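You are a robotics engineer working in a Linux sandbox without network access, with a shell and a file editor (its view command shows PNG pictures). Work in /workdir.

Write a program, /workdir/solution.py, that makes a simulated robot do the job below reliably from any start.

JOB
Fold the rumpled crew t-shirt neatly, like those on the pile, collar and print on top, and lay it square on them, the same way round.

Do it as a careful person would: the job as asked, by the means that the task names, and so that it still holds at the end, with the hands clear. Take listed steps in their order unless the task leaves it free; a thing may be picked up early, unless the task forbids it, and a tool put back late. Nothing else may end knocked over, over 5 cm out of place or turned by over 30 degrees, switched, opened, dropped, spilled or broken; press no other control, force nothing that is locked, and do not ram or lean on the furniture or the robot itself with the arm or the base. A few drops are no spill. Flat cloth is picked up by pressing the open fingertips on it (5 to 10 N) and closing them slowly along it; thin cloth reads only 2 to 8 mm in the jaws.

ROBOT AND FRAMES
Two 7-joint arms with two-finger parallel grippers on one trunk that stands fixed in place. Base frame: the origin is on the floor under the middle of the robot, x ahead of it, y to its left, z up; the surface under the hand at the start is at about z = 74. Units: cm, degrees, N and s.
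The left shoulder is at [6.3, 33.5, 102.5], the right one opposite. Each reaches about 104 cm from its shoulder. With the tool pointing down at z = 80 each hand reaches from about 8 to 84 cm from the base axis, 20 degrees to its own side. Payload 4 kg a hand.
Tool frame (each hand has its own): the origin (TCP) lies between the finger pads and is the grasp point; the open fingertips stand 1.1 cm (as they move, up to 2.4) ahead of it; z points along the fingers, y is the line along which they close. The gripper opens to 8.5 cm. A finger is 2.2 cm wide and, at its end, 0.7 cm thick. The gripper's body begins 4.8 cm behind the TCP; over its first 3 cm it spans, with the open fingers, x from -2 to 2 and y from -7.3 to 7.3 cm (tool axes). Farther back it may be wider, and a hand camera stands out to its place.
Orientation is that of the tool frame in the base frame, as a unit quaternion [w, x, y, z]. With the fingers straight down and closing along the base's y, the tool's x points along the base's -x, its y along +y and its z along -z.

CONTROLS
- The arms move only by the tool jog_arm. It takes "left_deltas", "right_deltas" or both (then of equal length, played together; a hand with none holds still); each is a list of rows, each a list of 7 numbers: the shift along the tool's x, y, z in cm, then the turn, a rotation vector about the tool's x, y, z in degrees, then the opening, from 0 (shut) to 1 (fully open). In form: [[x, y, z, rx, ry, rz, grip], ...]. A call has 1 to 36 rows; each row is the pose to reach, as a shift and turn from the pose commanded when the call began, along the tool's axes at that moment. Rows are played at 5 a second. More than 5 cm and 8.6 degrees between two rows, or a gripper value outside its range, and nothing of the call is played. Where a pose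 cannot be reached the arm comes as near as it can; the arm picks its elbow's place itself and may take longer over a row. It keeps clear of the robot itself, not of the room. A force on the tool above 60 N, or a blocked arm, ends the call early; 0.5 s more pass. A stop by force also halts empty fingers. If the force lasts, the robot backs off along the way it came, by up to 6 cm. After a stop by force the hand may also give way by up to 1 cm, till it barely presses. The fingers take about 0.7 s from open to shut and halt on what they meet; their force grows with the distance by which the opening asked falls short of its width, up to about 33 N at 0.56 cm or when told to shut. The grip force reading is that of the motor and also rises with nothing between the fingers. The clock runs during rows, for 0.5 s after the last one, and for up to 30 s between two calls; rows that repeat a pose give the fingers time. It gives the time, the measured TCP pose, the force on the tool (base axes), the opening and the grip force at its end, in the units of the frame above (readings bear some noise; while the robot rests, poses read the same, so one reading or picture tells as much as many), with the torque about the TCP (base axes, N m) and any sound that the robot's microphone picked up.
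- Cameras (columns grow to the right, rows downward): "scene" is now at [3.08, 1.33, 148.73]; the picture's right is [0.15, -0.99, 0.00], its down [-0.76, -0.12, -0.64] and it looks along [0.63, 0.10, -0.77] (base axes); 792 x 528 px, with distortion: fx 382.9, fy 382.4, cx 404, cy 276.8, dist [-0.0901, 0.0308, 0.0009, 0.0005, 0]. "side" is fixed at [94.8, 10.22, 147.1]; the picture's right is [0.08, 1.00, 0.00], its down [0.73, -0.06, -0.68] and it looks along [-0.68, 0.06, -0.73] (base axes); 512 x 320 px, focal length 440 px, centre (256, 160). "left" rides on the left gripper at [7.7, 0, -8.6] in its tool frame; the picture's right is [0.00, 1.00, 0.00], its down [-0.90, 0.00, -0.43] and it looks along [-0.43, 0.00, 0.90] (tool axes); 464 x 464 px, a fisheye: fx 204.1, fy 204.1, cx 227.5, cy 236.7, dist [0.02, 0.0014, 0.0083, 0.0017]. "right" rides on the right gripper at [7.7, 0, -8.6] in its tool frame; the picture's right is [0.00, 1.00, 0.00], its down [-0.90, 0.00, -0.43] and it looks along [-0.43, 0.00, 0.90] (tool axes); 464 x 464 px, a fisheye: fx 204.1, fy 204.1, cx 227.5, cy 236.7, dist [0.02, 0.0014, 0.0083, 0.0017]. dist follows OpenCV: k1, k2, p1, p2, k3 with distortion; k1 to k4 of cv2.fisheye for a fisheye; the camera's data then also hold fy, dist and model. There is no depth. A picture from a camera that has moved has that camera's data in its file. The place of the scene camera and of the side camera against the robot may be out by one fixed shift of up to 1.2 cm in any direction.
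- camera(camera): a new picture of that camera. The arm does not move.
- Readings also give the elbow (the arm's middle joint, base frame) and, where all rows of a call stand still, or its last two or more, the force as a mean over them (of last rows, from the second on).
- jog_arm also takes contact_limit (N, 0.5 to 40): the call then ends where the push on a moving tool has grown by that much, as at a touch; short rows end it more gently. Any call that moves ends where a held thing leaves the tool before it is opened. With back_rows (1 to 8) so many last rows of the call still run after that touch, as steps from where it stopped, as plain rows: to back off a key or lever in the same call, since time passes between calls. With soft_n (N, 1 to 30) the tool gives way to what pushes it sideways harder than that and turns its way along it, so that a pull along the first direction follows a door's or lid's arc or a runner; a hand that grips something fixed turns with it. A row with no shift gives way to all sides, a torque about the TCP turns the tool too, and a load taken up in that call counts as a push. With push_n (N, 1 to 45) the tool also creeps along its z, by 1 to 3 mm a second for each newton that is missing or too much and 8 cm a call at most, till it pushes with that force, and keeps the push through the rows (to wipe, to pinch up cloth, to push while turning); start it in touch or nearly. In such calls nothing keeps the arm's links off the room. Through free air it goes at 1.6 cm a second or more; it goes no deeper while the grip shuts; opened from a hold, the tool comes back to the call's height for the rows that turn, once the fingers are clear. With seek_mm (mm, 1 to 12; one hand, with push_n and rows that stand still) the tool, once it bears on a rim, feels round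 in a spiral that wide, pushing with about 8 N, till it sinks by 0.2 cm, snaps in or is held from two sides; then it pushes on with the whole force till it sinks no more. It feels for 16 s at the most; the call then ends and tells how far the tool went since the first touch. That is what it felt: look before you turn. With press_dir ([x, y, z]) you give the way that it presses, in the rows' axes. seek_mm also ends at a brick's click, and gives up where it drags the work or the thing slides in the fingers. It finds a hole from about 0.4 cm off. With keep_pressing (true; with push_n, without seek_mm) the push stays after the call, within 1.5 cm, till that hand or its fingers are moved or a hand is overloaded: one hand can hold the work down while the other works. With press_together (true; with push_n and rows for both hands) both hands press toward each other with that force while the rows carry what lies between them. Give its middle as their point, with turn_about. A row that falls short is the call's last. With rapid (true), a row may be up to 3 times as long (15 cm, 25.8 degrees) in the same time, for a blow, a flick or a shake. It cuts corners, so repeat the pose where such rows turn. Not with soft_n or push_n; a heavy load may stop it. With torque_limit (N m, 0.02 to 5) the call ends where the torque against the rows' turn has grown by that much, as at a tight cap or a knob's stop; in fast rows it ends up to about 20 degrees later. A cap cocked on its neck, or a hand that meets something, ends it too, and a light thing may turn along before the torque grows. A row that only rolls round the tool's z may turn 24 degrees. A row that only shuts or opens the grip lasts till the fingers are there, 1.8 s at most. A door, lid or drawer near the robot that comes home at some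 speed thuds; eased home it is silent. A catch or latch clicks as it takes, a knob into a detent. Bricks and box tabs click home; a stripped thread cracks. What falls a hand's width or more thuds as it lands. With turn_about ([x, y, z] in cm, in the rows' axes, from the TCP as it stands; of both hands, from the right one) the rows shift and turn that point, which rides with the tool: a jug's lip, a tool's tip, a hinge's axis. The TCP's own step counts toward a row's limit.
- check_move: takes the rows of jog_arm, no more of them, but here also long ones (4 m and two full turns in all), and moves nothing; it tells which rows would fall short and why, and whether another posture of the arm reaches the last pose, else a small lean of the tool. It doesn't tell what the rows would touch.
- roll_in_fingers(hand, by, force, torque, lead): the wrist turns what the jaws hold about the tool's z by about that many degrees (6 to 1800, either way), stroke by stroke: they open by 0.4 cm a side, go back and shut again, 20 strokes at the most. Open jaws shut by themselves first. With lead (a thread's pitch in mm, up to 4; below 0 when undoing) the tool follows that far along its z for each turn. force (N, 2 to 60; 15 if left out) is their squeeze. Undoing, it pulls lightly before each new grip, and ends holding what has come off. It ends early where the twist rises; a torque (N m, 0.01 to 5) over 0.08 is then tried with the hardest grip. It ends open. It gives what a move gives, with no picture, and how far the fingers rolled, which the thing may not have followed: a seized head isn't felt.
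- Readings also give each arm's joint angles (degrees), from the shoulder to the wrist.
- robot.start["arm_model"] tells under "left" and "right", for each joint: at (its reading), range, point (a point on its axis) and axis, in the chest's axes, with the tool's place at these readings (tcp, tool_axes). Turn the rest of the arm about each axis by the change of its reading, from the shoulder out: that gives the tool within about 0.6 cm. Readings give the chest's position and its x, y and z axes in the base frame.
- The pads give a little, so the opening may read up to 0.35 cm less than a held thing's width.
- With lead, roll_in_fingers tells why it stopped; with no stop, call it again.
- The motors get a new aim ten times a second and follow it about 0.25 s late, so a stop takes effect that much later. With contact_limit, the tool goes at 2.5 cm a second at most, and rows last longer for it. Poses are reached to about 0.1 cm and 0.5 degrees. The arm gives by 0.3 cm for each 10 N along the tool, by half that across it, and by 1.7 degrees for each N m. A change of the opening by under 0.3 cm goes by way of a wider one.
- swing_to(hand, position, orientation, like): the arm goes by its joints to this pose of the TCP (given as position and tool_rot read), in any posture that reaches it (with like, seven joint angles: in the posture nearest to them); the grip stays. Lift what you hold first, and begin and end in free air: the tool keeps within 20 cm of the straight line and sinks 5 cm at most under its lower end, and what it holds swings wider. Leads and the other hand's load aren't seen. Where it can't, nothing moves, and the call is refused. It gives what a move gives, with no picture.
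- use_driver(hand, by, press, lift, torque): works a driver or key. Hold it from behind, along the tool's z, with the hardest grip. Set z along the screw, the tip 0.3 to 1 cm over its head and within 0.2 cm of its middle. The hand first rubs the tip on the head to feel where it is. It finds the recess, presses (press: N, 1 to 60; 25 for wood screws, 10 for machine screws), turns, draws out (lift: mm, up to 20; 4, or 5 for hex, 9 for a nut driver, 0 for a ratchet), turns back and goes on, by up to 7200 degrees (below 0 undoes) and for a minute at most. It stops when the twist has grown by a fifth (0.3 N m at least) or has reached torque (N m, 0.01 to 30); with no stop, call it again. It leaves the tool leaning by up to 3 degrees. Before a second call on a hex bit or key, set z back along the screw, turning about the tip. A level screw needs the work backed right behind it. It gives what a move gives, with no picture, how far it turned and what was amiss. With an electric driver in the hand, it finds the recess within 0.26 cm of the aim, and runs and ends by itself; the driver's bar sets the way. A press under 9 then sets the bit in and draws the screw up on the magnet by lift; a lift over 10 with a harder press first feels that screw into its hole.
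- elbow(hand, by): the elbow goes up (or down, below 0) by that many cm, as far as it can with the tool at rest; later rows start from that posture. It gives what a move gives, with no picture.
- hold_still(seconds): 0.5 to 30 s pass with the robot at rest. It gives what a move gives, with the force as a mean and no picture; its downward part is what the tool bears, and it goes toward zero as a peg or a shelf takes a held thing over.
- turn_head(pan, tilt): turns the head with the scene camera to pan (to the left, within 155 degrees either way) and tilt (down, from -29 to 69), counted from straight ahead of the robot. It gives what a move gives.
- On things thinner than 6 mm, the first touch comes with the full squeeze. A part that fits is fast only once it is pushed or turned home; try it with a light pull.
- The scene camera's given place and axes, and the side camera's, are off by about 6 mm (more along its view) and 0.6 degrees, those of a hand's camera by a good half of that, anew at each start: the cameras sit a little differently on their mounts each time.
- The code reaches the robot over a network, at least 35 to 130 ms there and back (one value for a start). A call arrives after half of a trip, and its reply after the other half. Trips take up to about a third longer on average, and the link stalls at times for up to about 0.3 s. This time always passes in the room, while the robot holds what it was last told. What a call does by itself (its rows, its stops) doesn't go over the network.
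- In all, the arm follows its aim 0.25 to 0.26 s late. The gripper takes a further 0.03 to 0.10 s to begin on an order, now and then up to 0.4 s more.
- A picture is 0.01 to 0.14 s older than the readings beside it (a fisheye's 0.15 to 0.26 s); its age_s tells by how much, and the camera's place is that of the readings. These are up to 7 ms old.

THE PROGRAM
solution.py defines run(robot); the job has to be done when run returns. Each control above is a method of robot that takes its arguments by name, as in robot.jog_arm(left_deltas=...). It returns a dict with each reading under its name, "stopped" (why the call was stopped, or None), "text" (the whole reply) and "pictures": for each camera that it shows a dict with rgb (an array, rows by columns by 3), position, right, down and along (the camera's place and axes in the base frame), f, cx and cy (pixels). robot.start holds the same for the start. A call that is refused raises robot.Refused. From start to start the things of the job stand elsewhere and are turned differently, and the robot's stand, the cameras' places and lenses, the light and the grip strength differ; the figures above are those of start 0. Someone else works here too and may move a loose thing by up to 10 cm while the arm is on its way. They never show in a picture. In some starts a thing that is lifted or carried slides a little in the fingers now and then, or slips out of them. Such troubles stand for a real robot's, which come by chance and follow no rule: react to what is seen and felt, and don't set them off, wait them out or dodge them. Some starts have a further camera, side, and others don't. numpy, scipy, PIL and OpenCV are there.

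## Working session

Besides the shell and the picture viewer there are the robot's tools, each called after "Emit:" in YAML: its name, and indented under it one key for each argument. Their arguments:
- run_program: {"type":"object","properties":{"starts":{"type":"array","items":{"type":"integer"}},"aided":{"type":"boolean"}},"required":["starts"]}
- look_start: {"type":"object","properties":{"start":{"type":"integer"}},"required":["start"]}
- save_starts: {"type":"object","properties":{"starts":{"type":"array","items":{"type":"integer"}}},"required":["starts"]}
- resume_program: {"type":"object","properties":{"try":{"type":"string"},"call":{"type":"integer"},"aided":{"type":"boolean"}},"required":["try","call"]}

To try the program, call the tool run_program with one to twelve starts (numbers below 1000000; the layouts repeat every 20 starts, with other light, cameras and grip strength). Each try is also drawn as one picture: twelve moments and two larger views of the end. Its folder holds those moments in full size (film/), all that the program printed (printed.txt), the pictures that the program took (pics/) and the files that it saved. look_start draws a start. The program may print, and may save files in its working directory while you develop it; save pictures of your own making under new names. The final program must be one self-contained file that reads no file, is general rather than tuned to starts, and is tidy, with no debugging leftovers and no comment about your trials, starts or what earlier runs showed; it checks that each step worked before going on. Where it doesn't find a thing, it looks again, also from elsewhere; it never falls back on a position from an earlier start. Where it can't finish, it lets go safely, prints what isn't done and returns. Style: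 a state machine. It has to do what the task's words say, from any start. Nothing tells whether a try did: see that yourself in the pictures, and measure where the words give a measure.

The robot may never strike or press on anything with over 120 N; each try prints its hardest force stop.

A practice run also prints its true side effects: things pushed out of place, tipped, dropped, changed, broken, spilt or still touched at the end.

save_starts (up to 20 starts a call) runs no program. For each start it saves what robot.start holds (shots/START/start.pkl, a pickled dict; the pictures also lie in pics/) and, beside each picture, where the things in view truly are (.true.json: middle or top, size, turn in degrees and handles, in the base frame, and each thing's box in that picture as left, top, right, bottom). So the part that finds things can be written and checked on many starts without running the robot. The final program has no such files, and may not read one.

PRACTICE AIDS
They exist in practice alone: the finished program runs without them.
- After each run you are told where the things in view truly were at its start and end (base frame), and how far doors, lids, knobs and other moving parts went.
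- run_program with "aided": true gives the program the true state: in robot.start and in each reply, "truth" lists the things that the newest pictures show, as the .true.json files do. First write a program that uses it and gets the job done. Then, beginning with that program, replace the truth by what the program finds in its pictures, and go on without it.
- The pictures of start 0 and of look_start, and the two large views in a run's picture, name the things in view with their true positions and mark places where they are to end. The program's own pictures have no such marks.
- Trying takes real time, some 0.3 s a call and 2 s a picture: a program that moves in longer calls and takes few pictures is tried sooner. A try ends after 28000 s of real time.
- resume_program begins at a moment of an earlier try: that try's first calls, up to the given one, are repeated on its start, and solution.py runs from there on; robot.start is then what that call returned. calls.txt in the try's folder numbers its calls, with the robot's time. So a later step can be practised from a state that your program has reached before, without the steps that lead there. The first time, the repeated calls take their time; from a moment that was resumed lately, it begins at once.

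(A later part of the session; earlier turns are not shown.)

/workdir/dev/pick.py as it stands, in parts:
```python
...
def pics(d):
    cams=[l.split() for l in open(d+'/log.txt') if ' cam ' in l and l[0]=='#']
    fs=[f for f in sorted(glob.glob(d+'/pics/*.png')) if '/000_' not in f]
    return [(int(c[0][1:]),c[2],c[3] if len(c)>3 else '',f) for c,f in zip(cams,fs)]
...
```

```bash
cd /workdir; ls runs; ls runs/* | head -60; cat shots/0/pics/*scene.true.json | head -80; cat dev/pick.py dev/sheet.py dev/tops.py
```

```text
003_start0
004_start0
004_start3
004_start5
005_start0
005_start1
005_start10
005_start11
005_start2
005_start3
005_start4
005_start5
005_start6
005_start7
005_start8
005_start9
006_start0
006_start1
006_start10
006_start11
006_start2
006_start3
006_start4
006_start5
006_start6
006_start7
006_start8
006_start9
runs/003_start0:
calls.txt
film
film.png
pics
printed.txt
solution.py

runs/004_start0:
calls.txt
film
film.png
pics
printed.txt
solution.py

runs/004_start3:
calls.txt
film
film.png
pics
printed.txt
solution.py

runs/004_start5:
calls.txt
film
film.png
pics
printed.txt
solution.py

runs/005_start0:
calls.txt
film
film.png
pics
printed.txt
solution.py

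runs/005_start1:
calls.txt
film
film.png
pics
printed.txt
solution.py

runs/005_start10:
calls.txt
film
film.png
pics
printed.txt
solution.py

runs/005_start11:
calls.txt
film
film.png
{"time_s": 0.0, "things": [{"name": "blue crew t-shirt", "centre": [57.7, 14.7, 78.4], "corners": [[68.6, 7.6, 75.0], [64.0, 22.3, 80.1], [48.6, 21.8, 74.3], [51.1, 0.2, 74.7]], "top_z": 88.4, "own_corners": [[48.3, 13.9, 74.4], [58.7, 16.6, 74.2], [49.6, 2.2, 75.2], [50.8, 20.7, 74.1]], "lies_open": 0.12, "neck": [68.6, 11.6, 74.5], "box": [337, 234, 439, 332]}, {"name": "folded crew t-shirt", "centre": [54.3, -33.7, 77.7], "size": [28.6, 37.2, 2.0], "yaw": -79.0, "tilt": 0, "foot_top_z": [76.8, 78.7], "box": [518, 265, 687, 406]}, {"name": "folded crew t-shirt", "centre": [54.5, -32.5, 75.7], "size": [28.6, 37.2, 2.0], "yaw": -82.0, "tilt": 0, "foot_top_z": [74.4, 77.0], "box": [516, 280, 678, 413]}, {"name": "shirt board", "centre": [54.1, -33.5, 74.4], "size": [32.0, 40.0, 0.8], "yaw": -81.0, "tilt": 0, "foot_top_z": [74.0, 74.8], "box": [502, 266, 692, 423]}]}"""pick.py run 'cam tagregex' index -> picture files in log order"""
import sys,glob,re
def pics(d):
    cams=[l.split() for l in open(d+'/log.txt') if ' cam ' in l and l[0]=='#']
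    fs=[f for f in sorted(glob.glob(d+'/pics/*.png')) if '/000_' not in f]
    return [(int(c[0][1:]),c[2],c[3] if len(c)>3 else '',f) for c,f in zip(cams,fs)]
def pick(d,cam,tag,k):
    L=[f for n,c,t,f in pics(d) if c==cam and re.fullmatch(tag,t)]
    return L[k] if -len(L)<=k<len(L) else None
if __name__=='__main__':
    run,cam,tag,k=sys.argv[1:5]
    ds=sorted(glob.glob(f'/workdir/runs/{run}_start*'),key=lambda d:int(d.split('start')[-1]))
    if len(sys.argv)>5: ds=[f'/workdir/runs/{run}_start{n}' for n in sys.argv[5:]]
    print(*[f for d in ds if (f:=pick(d,cam,tag,int(k)))])
import sys,glob
from PIL import Image, ImageDraw
def sheet(files,cols,w,out='/tmp/a.png'):
    ims=[Image.open(f).convert('RGB') if isinstance(f,str) else Image.fromarray(f) for f in files]
    h=max(int(i.height*min(w/i.width,1.5)) for i in ims) if False else int(w*ims[0].height/ims[0].width)
    S=Image.new('RGB',(cols*w,h*((len(ims)+cols-1)//cols)))
    for k,(i,f) in enumerate(zip(ims,files)):
        sc=min(w/i.width,h/i.height); i=i.resize((int(i.width*sc),int(i.height*sc)),Image.LANCZOS)
        if isinstance(f,str): ImageDraw.Draw(i).text((2,2),'/'.join(f.split('/')[-3::2]),fill=(255,255,0))
        S.paste(i,((k%cols)*w,(k//cols)*h))
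    S.save(out)
if __name__=='__main__': sheet(sys.argv[3:],int(sys.argv[1]),int(sys.argv[2]))
"""tops.py cols scale x0 x1 y0 y1 pic... -> /tmp/a.png rectified"""
import sys,numpy as np,cv2
from cam import *
def tops(files,cols,s=3,x0=20,x1=105,y0=-35,y1=60,z=74.3,out='/tmp/a.png',g=True):
    ims=[]
    for f in files:
        f=f[:-4] if f.endswith('.png') else f
        im=top(load(f),z,x0,x1,y0,y1,s); im=np.clip(im*(150/np.percentile(im,85)),0,255).astype('u1')
        if g: im=grid(im,x0,x1,y0,y1,s,20)
        p=f.split('/'); cv2.putText(im,p[-3]+'/'+p[-1],(2,im.shape[0]-4),0,.4,(255,0,0),1); ims.append(im)
    while len(ims)%cols: ims.append(ims[0]*0)
    Image.fromarray(np.vstack([np.hstack(ims[i:i+cols]) for i in range(0,len(ims),cols)])).save(out)
if __name__=='__main__':
    a=sys.argv; tops(a[7:],int(a[1]),float(a[2]),*map(float,a[3:7]))
```

View /workdir/start0/pics/000_scene.png

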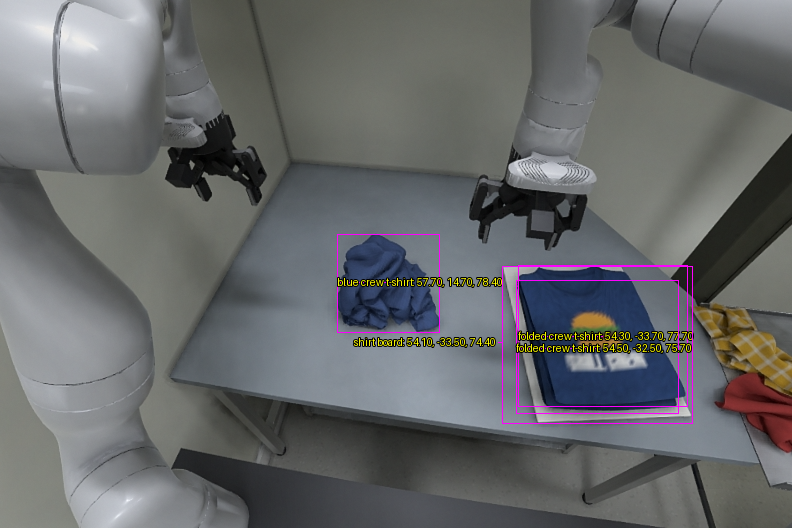

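```bash
cd /workdir/dev; grep -c cam ../runs/006_start1/log.txt; grep cam ../runs/006_start1/log.txt | tr '\n' ';'; python3 tops.py 4 3.2 20 105 -25 60 $(python3 pick.py 006 scene shape 2) 
```

```text
29
#4 cam right find_pile;#5 cam scene stage1;#6 cam left stage1;#7 cam right stage1;#9 cam right shape<pinch_tip<stage1;#15 cam scene shape<stage1;#17 cam left shape<pinch_tip<stage1;#30 cam scene shape;#32 cam left shape<shift<pinch_pair;#33 cam right shape<shift<pinch_pair;#39 cam scene snap;#41 cam scene snap;#42 cam side snap;#44 cam scene snap;#45 cam side snap;#48 cam scene shape;#49 cam left snap;#51 cam left shape<shift<pinch_pair;#52 cam right shape<shift<pinch_pair;#58 cam scene snap;#59 cam side snap;#62 cam scene snap;#63 cam side snap;#65 cam side snap;#67 cam scene snap;#68 cam side snap;#71 cam scene snap;#72 cam side snap;#73 cam right snap;
```

View /tmp/a.png

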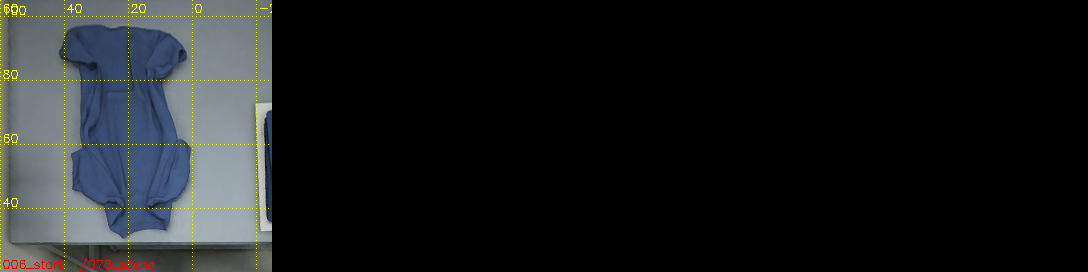

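```bash
cd /workdir/dev; python3 - <<'E'
from pick import *
import subprocess
fs=[]
for n in (1,7,11):
    P=pics(f'/workdir/runs/006_start{n}')
    print(n,[(a,b,c) for a,b,c,f in P if b in('scene','side')])
E
python3 sheet.py 3 520 $(python3 pick.py 006 scene snap 1 1 7 11) $(python3 pick.py 006 scene snap 2 1 7 11) $(python3 pick.py 006 side snap 0 1 7 11) $(python3 pick.py 006 side snap 1 1 7 11)
```

```text
1 [(5, 'scene', 'stage1'), (15, 'scene', 'shape<stage1'), (30, 'scene', 'shape'), (39, 'scene', 'snap'), (41, 'scene', 'snap'), (42, 'side', 'snap'), (44, 'scene', 'snap'), (45, 'side', 'snap'), (48, 'scene', 'shape'), (58, 'scene', 'snap'), (59, 'side', 'snap'), (62, 'scene', 'snap'), (63, 'side', 'snap'), (65, 'side', 'snap'), (67, 'scene', 'snap'), (68, 'side', 'snap'), (71, 'scene', 'snap'), (72, 'side', 'snap')]
7 [(5, 'scene', 'stage1'), (15, 'scene', 'shape<stage1'), (30, 'scene', 'shape'), (39, 'scene', 'snap'), (41, 'scene', 'snap'), (42, 'side', 'snap'), (44, 'scene', 'snap'), (45, 'side', 'snap'), (48, 'scene', 'shape'), (58, 'scene', 'snap'), (59, 'side', 'snap'), (62, 'scene', 'snap'), (63, 'side', 'snap'), (65, 'side', 'snap'), (67, 'scene', 'snap'), (68, 'side', 'snap'), (71, 'scene', 'snap'), (72, 'side', 'snap')]
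11 [(5, 'scene', 'stage1'), (15, 'scene', 'shape<stage1'), (31, 'scene', 'shape'), (41, 'scene', 'snap'), (43, 'scene', 'snap'), (44, 'side', 'snap'), (46, 'scene', 'snap'), (47, 'side', 'snap'), (50, 'scene', 'shape'), (62, 'scene', 'shape'), (72, 'scene', 'snap'), (73, 'side', 'snap'), (76, 'scene', 'snap'), (77, 'side', 'snap'), (79, 'side', 'snap'), (81, 'scene', 'snap'), (82, 'side', 'snap'), (85, 'scene', 'snap'), (86, 'side', 'snap')]
```

View /tmp/a.png

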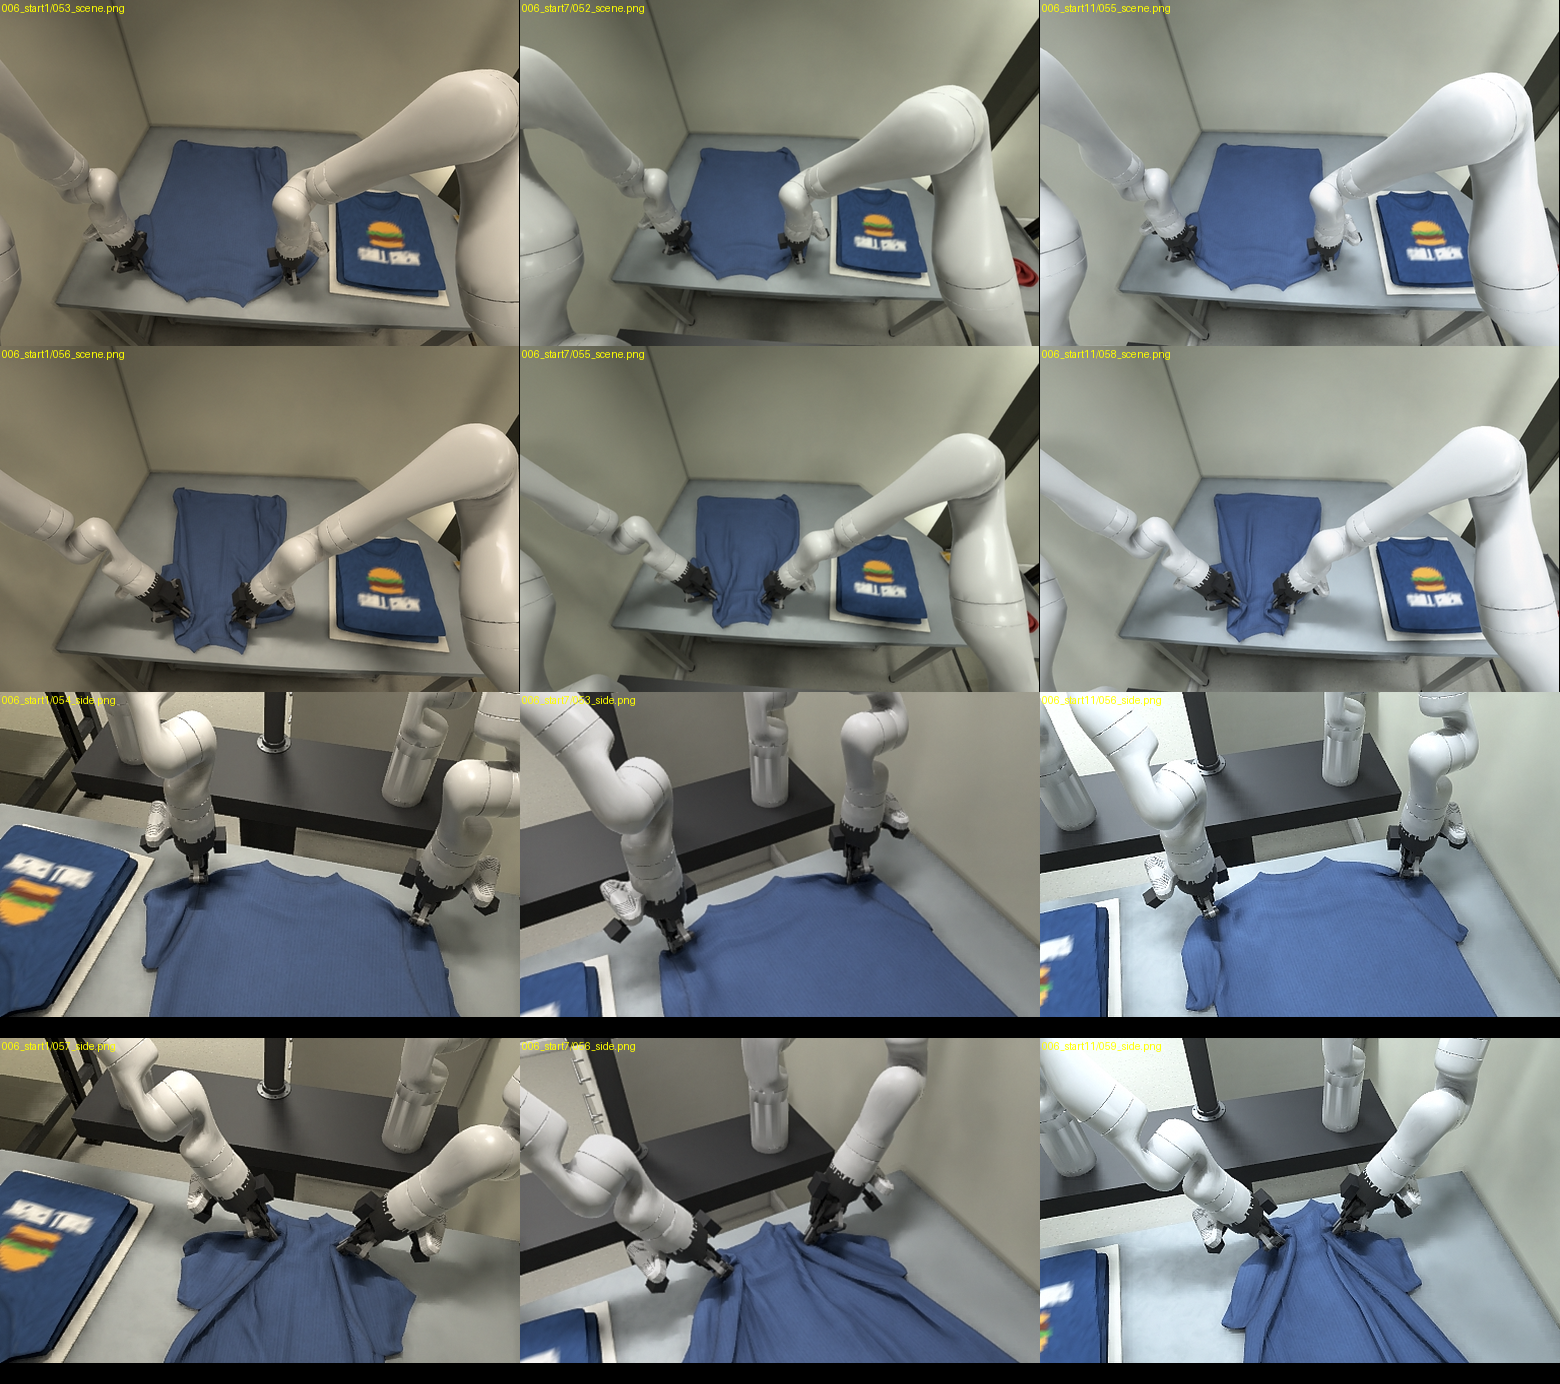

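```bash
cd /workdir; for n in 1 7 11; do grep own runs/006_start$n/log.txt | sed 's/.*neck/neck/' | tr '\n' ';'; echo; done; echo; ls runs/005_start1; grep -h "own" runs/005_start1/*.txt | tail -3; cat dev/kin.py dev/fake.py; which gcc g++ cc clang; tail -5 runs/006_start1/printed.txt; grep -c . runs/006_start1/calls.txt; tail -3 runs/006_start1/log.txt | cut -c1-300
```

```text
neck [48.4, 13.4, 74.5] open 0.12 top 88.4;neck [48.4, 13.4, 74.5] open 0.12 top 88.4;neck [48.4, 13.4, 74.5] open 0.12 top 88.4;neck [48.4, 13.4, 74.5] open 0.12 top 88.4;neck [48.4, 13.5, 74.5] open 0.12 top 88.4;neck [57.2, -16.8, 83.9] open 0.17 top 117.7;neck [57.7, -16.8, 83.9] open 0.17 top 117.6;neck [57.7, -16.8, 83.9] open 0.17 top 117.7;neck [57.7, -16.9, 83.9] open 0.17 top 117.7;neck [57.9, -16.7, 83.9] open 0.17 top 117.7;neck [59.0, 11.1, 104.2] open 0.17 top 125.1;neck [52.2, 10.5, 108.6] open 0.17 top 125.2;neck [45.0, -1.2, 97.1] open 0.17 top 125.2;neck [45.2, -7.4, 96.2] open 0.16 top 125.2;neck [46.1, -10.4, 96.9] open 0.16 top 125.2;neck [46.5, -12.6, 98.6] open 0.16 top 125.3;neck [61.0, -8.3, 74.3] open 0.59 top 77.7;neck [60.8, -8.3, 74.2] open 0.61 top 76.9;neck [60.8, -8.3, 74.2] open 0.61 top 76.9;neck [60.8, -8.3, 74.2] open 0.61 top 76.9;neck [60.8, -8.6, 74.2] open 0.61 top 76.9;neck [65.5, 14.4, 132.5] open 0.13 top 140.8;neck [34.4, 14.1, 74.2] open 0.82 top 77.6;neck [34.0, 13.8, 74.2] open 0.66 top 78.9;neck [34.0, 13.8, 74.2] open 0.66 top 78.2;neck [34.0, 13.8, 74.2] open 0.66 top 78.2;neck [34.0, 13.8, 74.2] open 0.67 top 78.4;neck [34.0, 13.8, 74.2] open 0.67 top 78.5;neck [32.5, 13.5, 74.3] open 0.65 top 79.1;neck [60.3, 11.4, 140.2] open 0.1 top 146.5;neck [60.4, -29.2, 139.4] open 0.11 top 149.7;neck [60.7, -28.9, 139.1] open 0.1 top 149.7;neck [29.2, -27.0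, 101.0] open 0.32 top 112.3;neck [57.1, -27.3, 82.8] open 0.26 top 85.0;neck [56.6, -27.2, 82.5] open 0.27 top 84.9;
neck [68.6, 11.6, 74.5] open 0.12 top 88.4;neck [68.6, 11.6, 74.5] open 0.12 top 88.4;neck [68.6, 11.6, 74.5] open 0.12 top 88.4;neck [68.6, 11.6, 74.5] open 0.12 top 88.4;neck [68.6, 11.5, 74.5] open 0.12 top 88.4;neck [54.9, -19.7, 83.1] open 0.2 top 118.1;neck [54.4, -19.1, 83.1] open 0.2 top 118.1;neck [54.5, -19.1, 83.1] open 0.2 top 118.1;neck [54.4, -19.1, 83.1] open 0.2 top 118.1;neck [54.3, -19.0, 83.1] open 0.2 top 118.1;neck [54.2, -5.8, 91.6] open 0.19 top 125.9;neck [55.4, -6.7, 91.9] open 0.19 top 125.7;neck [55.9, -9.0, 92.7] open 0.17 top 125.8;neck [56.1, -11.3, 93.3] open 0.14 top 125.9;neck [56.5, -12.9, 94.4] open 0.13 top 125.9;neck [56.0, -14.2, 95.6] open 0.13 top 125.7;neck [65.1, -8.5, 74.2] open 0.59 top 77.5;neck [65.1, -8.5, 74.2] open 0.59 top 77.3;neck [65.1, -8.5, 74.2] open 0.59 top 77.3;neck [65.1, -8.5, 74.2] open 0.59 top 77.3;neck [65.2, -8.5, 74.2] open 0.59 top 77.3;neck [65.4, -9.1, 74.2] open 0.58 top 77.3;neck [66.3, 14.4, 132.1] open 0.12 top 140.4;neck [34.3, 14.2, 74.2] open 0.78 top 78.1;neck [34.1, 13.4, 74.2] open 0.69 top 78.9;neck [34.1, 13.4, 74.2] open 0.7 top 78.4;neck [34.1, 13.4, 74.2] open 0.7 top 77.8;neck [33.8, 14.0, 74.2] open 0.7 top 77.8;neck [60.6, 25.5, 124.6] open 0.11 top 147.1;neck [59.8, -22.4, 127.7] open 0.1 top 148.7;neck [59.0, -21.6, 127.9] open 0.11 top 148.6;neck [37.8, -19.2, 87.7] open 0.27 top 111.9;neck [49.6, -16.1, 81.4] open 0.24 top 85.2;neck [49.2, -16.2, 81.3] open 0.24 top 84.9;
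neck [68.6, 11.6, 74.5] open 0.12 top 88.4;neck [68.6, 11.6, 74.5] open 0.12 top 88.4;neck [68.6, 11.6, 74.5] open 0.12 top 88.4;neck [68.6, 11.6, 74.5] open 0.12 top 88.4;neck [68.6, 11.5, 74.5] open 0.12 top 88.4;neck [56.0, -19.4, 83.1] open 0.16 top 118.2;neck [56.4, -19.9, 83.2] open 0.17 top 118.2;neck [56.4, -19.9, 83.2] open 0.17 top 118.2;neck [56.4, -19.9, 83.2] open 0.17 top 118.2;neck [56.4, -19.9, 83.2] open 0.17 top 118.2;neck [56.3, -19.9, 83.2] open 0.17 top 118.2;neck [53.7, -4.3, 91.7] open 0.19 top 125.5;neck [53.6, -4.7, 92.6] open 0.2 top 125.8;neck [55.3, -7.0, 93.5] open 0.19 top 125.9;neck [55.7, -9.0, 93.8] open 0.16 top 125.5;neck [56.6, -11.0, 95.0] open 0.12 top 125.8;neck [56.4, -12.4, 96.1] open 0.13 top 125.6;neck [66.8, -7.1, 74.2] open 0.57 top 77.5;neck [66.9, -7.1, 74.2] open 0.59 top 76.2;neck [66.9, -7.1, 74.2] open 0.59 top 76.2;neck [66.9, -7.1, 74.2] open 0.59 top 76.2;neck [66.9, -7.1, 74.2] open 0.59 top 76.2;neck [66.9, -7.1, 74.2] open 0.59 top 76.2;neck [67.1, -7.4, 74.2] open 0.59 top 76.2;neck [65.3, 15.3, 130.9] open 0.13 top 140.4;neck [34.2, 14.8, 74.2] open 0.85 top 77.1;neck [33.4, 12.9, 74.2] open 0.66 top 78.7;neck [33.4, 12.9, 74.2] open 0.66 top 78.0;neck [33.4, 12.9, 74.2] open 0.66 top 78.0;neck [33.4, 12.9, 74.2] open 0.66 top 78.0;neck [33.4, 12.9, 74.2] open 0.67 top 77.9;neck [33.4, 13.1, 74.2] open 0.66 top 77.7;neck [33.4, 13.1, 74.2] open 0.53 top 78.3;neck [33.4, 13.1, 74.2] open 0.54 top 78.0;neck [33.4, 13.2, 74.2] open 0.54 top 78.0;neck [33.4, 13.3, 74.2] open 0.54 top 78.0;neck [33.4, 13.3, 74.2] open 0.54 top 78.0;neck [33.8, 13.3, 74.2] open 0.54 top 78.0;neck [62.7, 11.2, 136.9] open 0.09 top 146.8;neck [60.6, -39.1, 141.1] open 0.1 top 150.0;neck [60.6, -39.1, 141.1] open 0.1 top 150.0;neck [27.4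, -39.8, 108.2] open 0.32 top 113.2;neck [61.0, -38.5, 84.6] open 0.25 top 86.3;neck [58.4, -38.5, 82.8] open 0.25 top 86.0;

calls.txt
film
film.png
pics
printed.txt
solution.py
      own [[70.0, -38.3, 79.6], [71.3, -29.7, 79.6], [42.4, -20.6, 91.3], [38.6, -49.7, 86.9]] neck [34.8, -31.5, 106.9] open 0.33 top 111.3
      own [[70.4, -38.3, 79.1], [71.9, -30.0, 78.9], [54.4, -23.2, 79.6], [47.5, -52.4, 77.7]] neck [67.8, -34.7, 83.1] open 0.27 top 84.4
    if name!='camera' and t!=s.T: print('      own',t['own_corners'],'neck',t['neck'],'open',t['lies_open'],'top',t['top_z'])
class Arm:
    def __init__(s,m,chest):
        s.q0=np.array(m['at']); s.lim=np.array(m['range']); s.P=np.array(m['point'])+chest
        s.A=np.array(m['axis']); s.A/=np.linalg.norm(s.A,axis=1)[:,None]
        s.tcp=np.array(m['tcp'])+chest; s.R0=Rot.from_matrix(np.array(m['tool_axes']).T).as_matrix()
    def fk(s,q):
        Rs=Rot.from_rotvec(s.A*np.radians(np.asarray(q)-s.q0)[:,None]).as_matrix()
        R=np.eye(3); t=np.zeros(3); P=[];A=[]
        for i in range(7):
            P.append(R@s.P[i]+t); A.append(R@s.A[i])
            t=t+R@(s.P[i]-Rs[i]@s.P[i]); R=R@Rs[i]
        return R@s.tcp+t,R@s.R0,np.array(P),np.array(A)
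    def ik(s,p,R,q,elbow=None,iters=80):
        q=np.array(q,float); Rm=R.as_matrix()
        for it in range(iters):
            tp,tR,P,A=s.fk(q)
            e=np.r_[p-tp,30*Rot.from_matrix(Rm@tR.T).as_rotvec()]
            J=np.vstack([np.cross(A,tp-P).T,30*A.T])
            Ji=J.T@np.linalg.inv(J@J.T+4*np.eye(6))
            dq=Ji@e
            if elbow is not None and it<iters-10:
                Je=np.zeros((3,7)); Je[:,:3]=np.cross(A[:3],P[3]-P[:3]).T
                n=np.linalg.svd(J)[2][-1]; v=Je@n
                dq+=n*np.clip(.5*v@(elbow-P[3])/(v@v+20),-.15,.15)
            elif np.linalg.norm(e)<.05: break
            dq*=min(1,.3/(np.abs(dq).max()+1e-9))
            q=np.clip(q+np.degrees(dq),s.lim[:,0]+2,s.lim[:,1]-2)
        return q,np.linalg.norm(e)
"""kinematic stand-in that replays recorded pictures, to catch crashes and unreachable rows"""
import pickle,sys,json
import numpy as np
from scipy.spatial.transform import Rotation as Rot
exec(open('/workdir/dev/kin.py').read())
from cam import load
class Fake:
    class Refused(Exception): pass
    def __init__(s,n,pics):
        s.start=pickle.load(open(f'/workdir/shots/{n}/start.pkl','rb')); s.L=dict(s.start); s.pics=pics; s.P={}
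        s.A={h:Arm(s.start['arm_model'][h],np.array(s.start['chest position'])) for h in ('left','right')}
        s.q={h:np.array(s.start[h+'_joint angles']) for h in s.A}
    def upd(s,h):
        p,R,P,_=s.A[h].fk(s.q[h]); s.L[h+'_position']=p.tolist(); x,y,z,w=Rot.from_matrix(R).as_quat(); s.L[h+'_tool_rot']=[w,x,y,z]; s.L[h+'_joint angles']=s.q[h].tolist(); s.L[h+'_elbow']=P[3].tolist(); s.P[h]=(np.vstack([P[1],P[3],P[5],p]),R)
        if P[3:,1].max()>51: print('  !! wall',h,P[3:,1].round())
    def jog_arm(s,rapid=False,**k):
        for h in s.A:
            rows=k.get(h+'_deltas')
            if not rows: continue
            assert len(rows)<=36
            p0=np.array(s.L[h+'_position']); w,x,y,z=s.L[h+'_tool_rot']; R0=Rot.from_quat([x,y,z,w]); prev=np.zeros(7)
            for r in rows:
                r=np.array(r); m=3 if rapid else 1
                assert np.linalg.norm(r[:3]-prev[:3])<=5*m and np.degrees((Rot.from_rotvec(prev[3:6],degrees=True).inv()*Rot.from_rotvec(r[3:6],degrees=True)).magnitude())<=8.6*m,(prev,r); prev=r
                q,e=s.A[h].ik(p0+R0.apply(r[:3]),R0*Rot.from_rotvec(r[3:6],degrees=True),s.q[h])
                if e>.5 or np.abs(q-s.q[h]).max()>25*m: print('  !! short/jump',h,round(e,1),(p0+R0.apply(r[:3])).round(),q.round(),np.abs(q-s.q[h]).max().round())
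                s.q[h]=q; s.upd(h)
            s.L[h+'_finger_gap']=round(max(.4,8.5*rows[-1][6]),2); n=len(rows)
        d=np.linalg.norm(np.subtract(s.L['left_position'],s.L['right_position'])); t=max(0,d-74) if s.L['left_finger_gap']<1>s.L['right_finger_gap'] else 0
        s.L['left_ft_force']=[0,-round(t,1),0]; s.L['right_ft_force']=[0,round(t,1),0]
        if k.get('push_n'):
            for h in s.A: s.L[h+'_ft_force']=[0,0,7]
        if len(s.P)==2:
            seg=lambda P:np.vstack([np.linspace(a,b,12) for a,b in zip(P[:-1],P[1:])])[:-4]
            A,B=seg(s.P['left'][0]),seg(s.P['right'][0]); g=np.linalg.norm(A[:,None]-B,axis=-1).min()
            if g<17: print('  !! arms near',g.round(1),s.P['left'][0][-1].round())
        s.L['clock']+=n*.2+.7; return dict(s.L)
    def swing_to(s,hand,position,orientation,like):
        s.q[hand]=s.A[hand].ik(np.array(position),Rot.from_quat(np.roll(orientation,-1)),like)[0]; s.upd(hand); s.L['clock']+=8; return dict(s.L)
    def camera(s,camera): return {**s.L,'pictures':{camera:s.pics(camera,s)}}
    def elbow(s,hand,by): print('  elbow call',np.round(s.L[hand+'_elbow'])); return dict(s.L)
    def turn_head(s,**k): s.L['clock']+=1.3; return dict(s.L)
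    def hold_still(s,seconds): s.L['clock']+=seconds; return dict(s.L)
if __name__=='__main__':
    d='/workdir/runs/005_start11/pics/'
    seq={'scene':['007','019','037']+['050']*30,'left':['008','021','039']+['051']*30,'right':['006','009','011','040']+['086']*30}
    import glob
    def pics(c,s):
        if c=='side': return load(d+'000_scene')
        f=d+seq[c].pop(0)+'_'+c
        return load(f if glob.glob(f+'.png') else sorted(glob.glob(d+'*'+c+'.png'))[-1][:-4])
    G={}; exec(open('/workdir/solution.py').read(),G); G['run'](Fake(int(sys.argv[1]),pics))
73
#71 cam scene snap
#72 cam side snap
#73 cam right snapwhich: no gcc in (/usr/local/sbin:/usr/local/bin:/usr/sbin:/usr/bin:/sbin:/bin)
which: no g++ in (/usr/local/sbin:/usr/local/bin:/usr/sbin:/usr/bin:/sbin:/bin)
which: no cc in (/usr/local/sbin:/usr/local/bin:/usr/sbin:/usr/bin:/sbin:/bin)
which: no clang in (/usr/local/sbin:/usr/local/bin:/usr/sbin:/usr/bin:/sbin:/bin)
```

```bash
cd /workdir/dev; python3 sheet.py 3 520 $(python3 pick.py 006 scene snap 3 1 7 11) $(python3 pick.py 006 scene snap 4 1 7 11) $(python3 pick.py 006 side snap 3 1 7 11) $(python3 pick.py 006 scene snap 6 1 7 11)
```

```text
(no output)
```

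View /tmp/a.png

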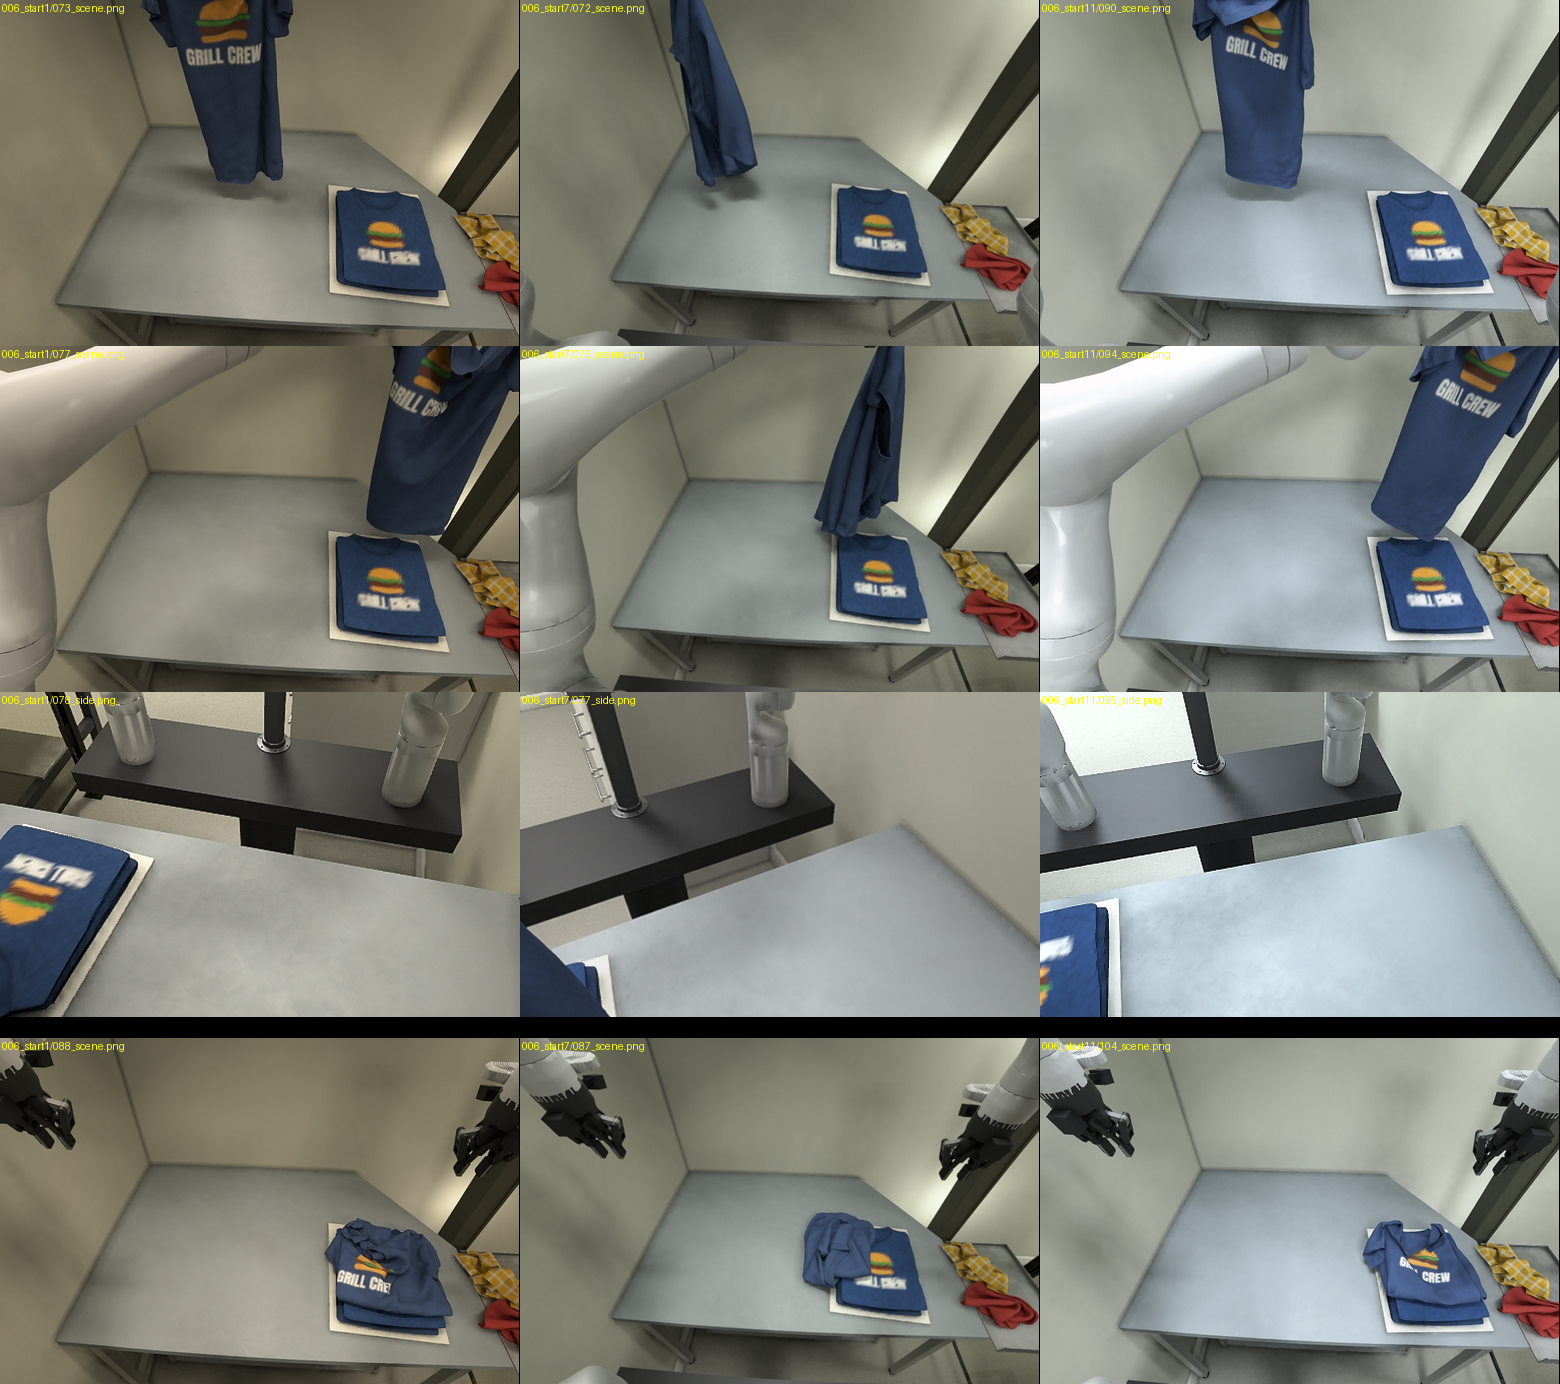

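```bash
cd /workdir/dev; python3 tops.py 4 4 20 105 -35 60 $(python3 pick.py 006 scene shape 0); cp /tmp/a.png /tmp/b.png; grep -h "^collar " ../runs/006_start{0,1,2,3,4,5,6,7,8,9,10,11}/log.txt; python3 sheet.py 3 520 $(python3 pick.py 006 scene snap 0 1 7 11) ../runs/006_start1/film/*0[2-7]*; ls ../runs/006_start1/film
```

```text
collar [64.59, -12.79] 45.43 0.43 orange 0.0 area 2085.75
collar [58.46, -8.05] 41.63 0.22 orange 0.0 area 2106.62
collar [51.87, -18.31] 13.12 0.72 orange 0.0 area 724.44
collar [63.57, -13.01] 45.1 0.32 orange 0.0 area 2027.5
collar [48.03, 4.15] -5.68 0.68 orange 0.0 area 2275.0
collar [64.39, -13.36] 43.41 0.42 orange 0.0 area 1999.38
collar [95.22, -14.98] 176.55 0.73 orange 0.0 area 1932.12
collar [64.15, -7.98] 42.64 0.15 orange 0.0 area 2138.19
collar [63.36, -11.27] 39.96 0.38 orange 0.0 area 1949.06
collar [80.88, -33.97] 142.11 0.82 orange 0.0 area 528.94
collar [59.07, -13.94] 45.22 0.23 orange 0.0 area 2172.12
collar [65.89, -7.02] 38.99 0.28 orange 0.0 area 2089.94
00_0s.png
01_18s.png
02_29s.png
03_41s.png
04_61s.png
05_67s.png
06_82s.png
07_85s.png
08_97s.png
09_111s.png
10_119s.png
11_126s.png
```

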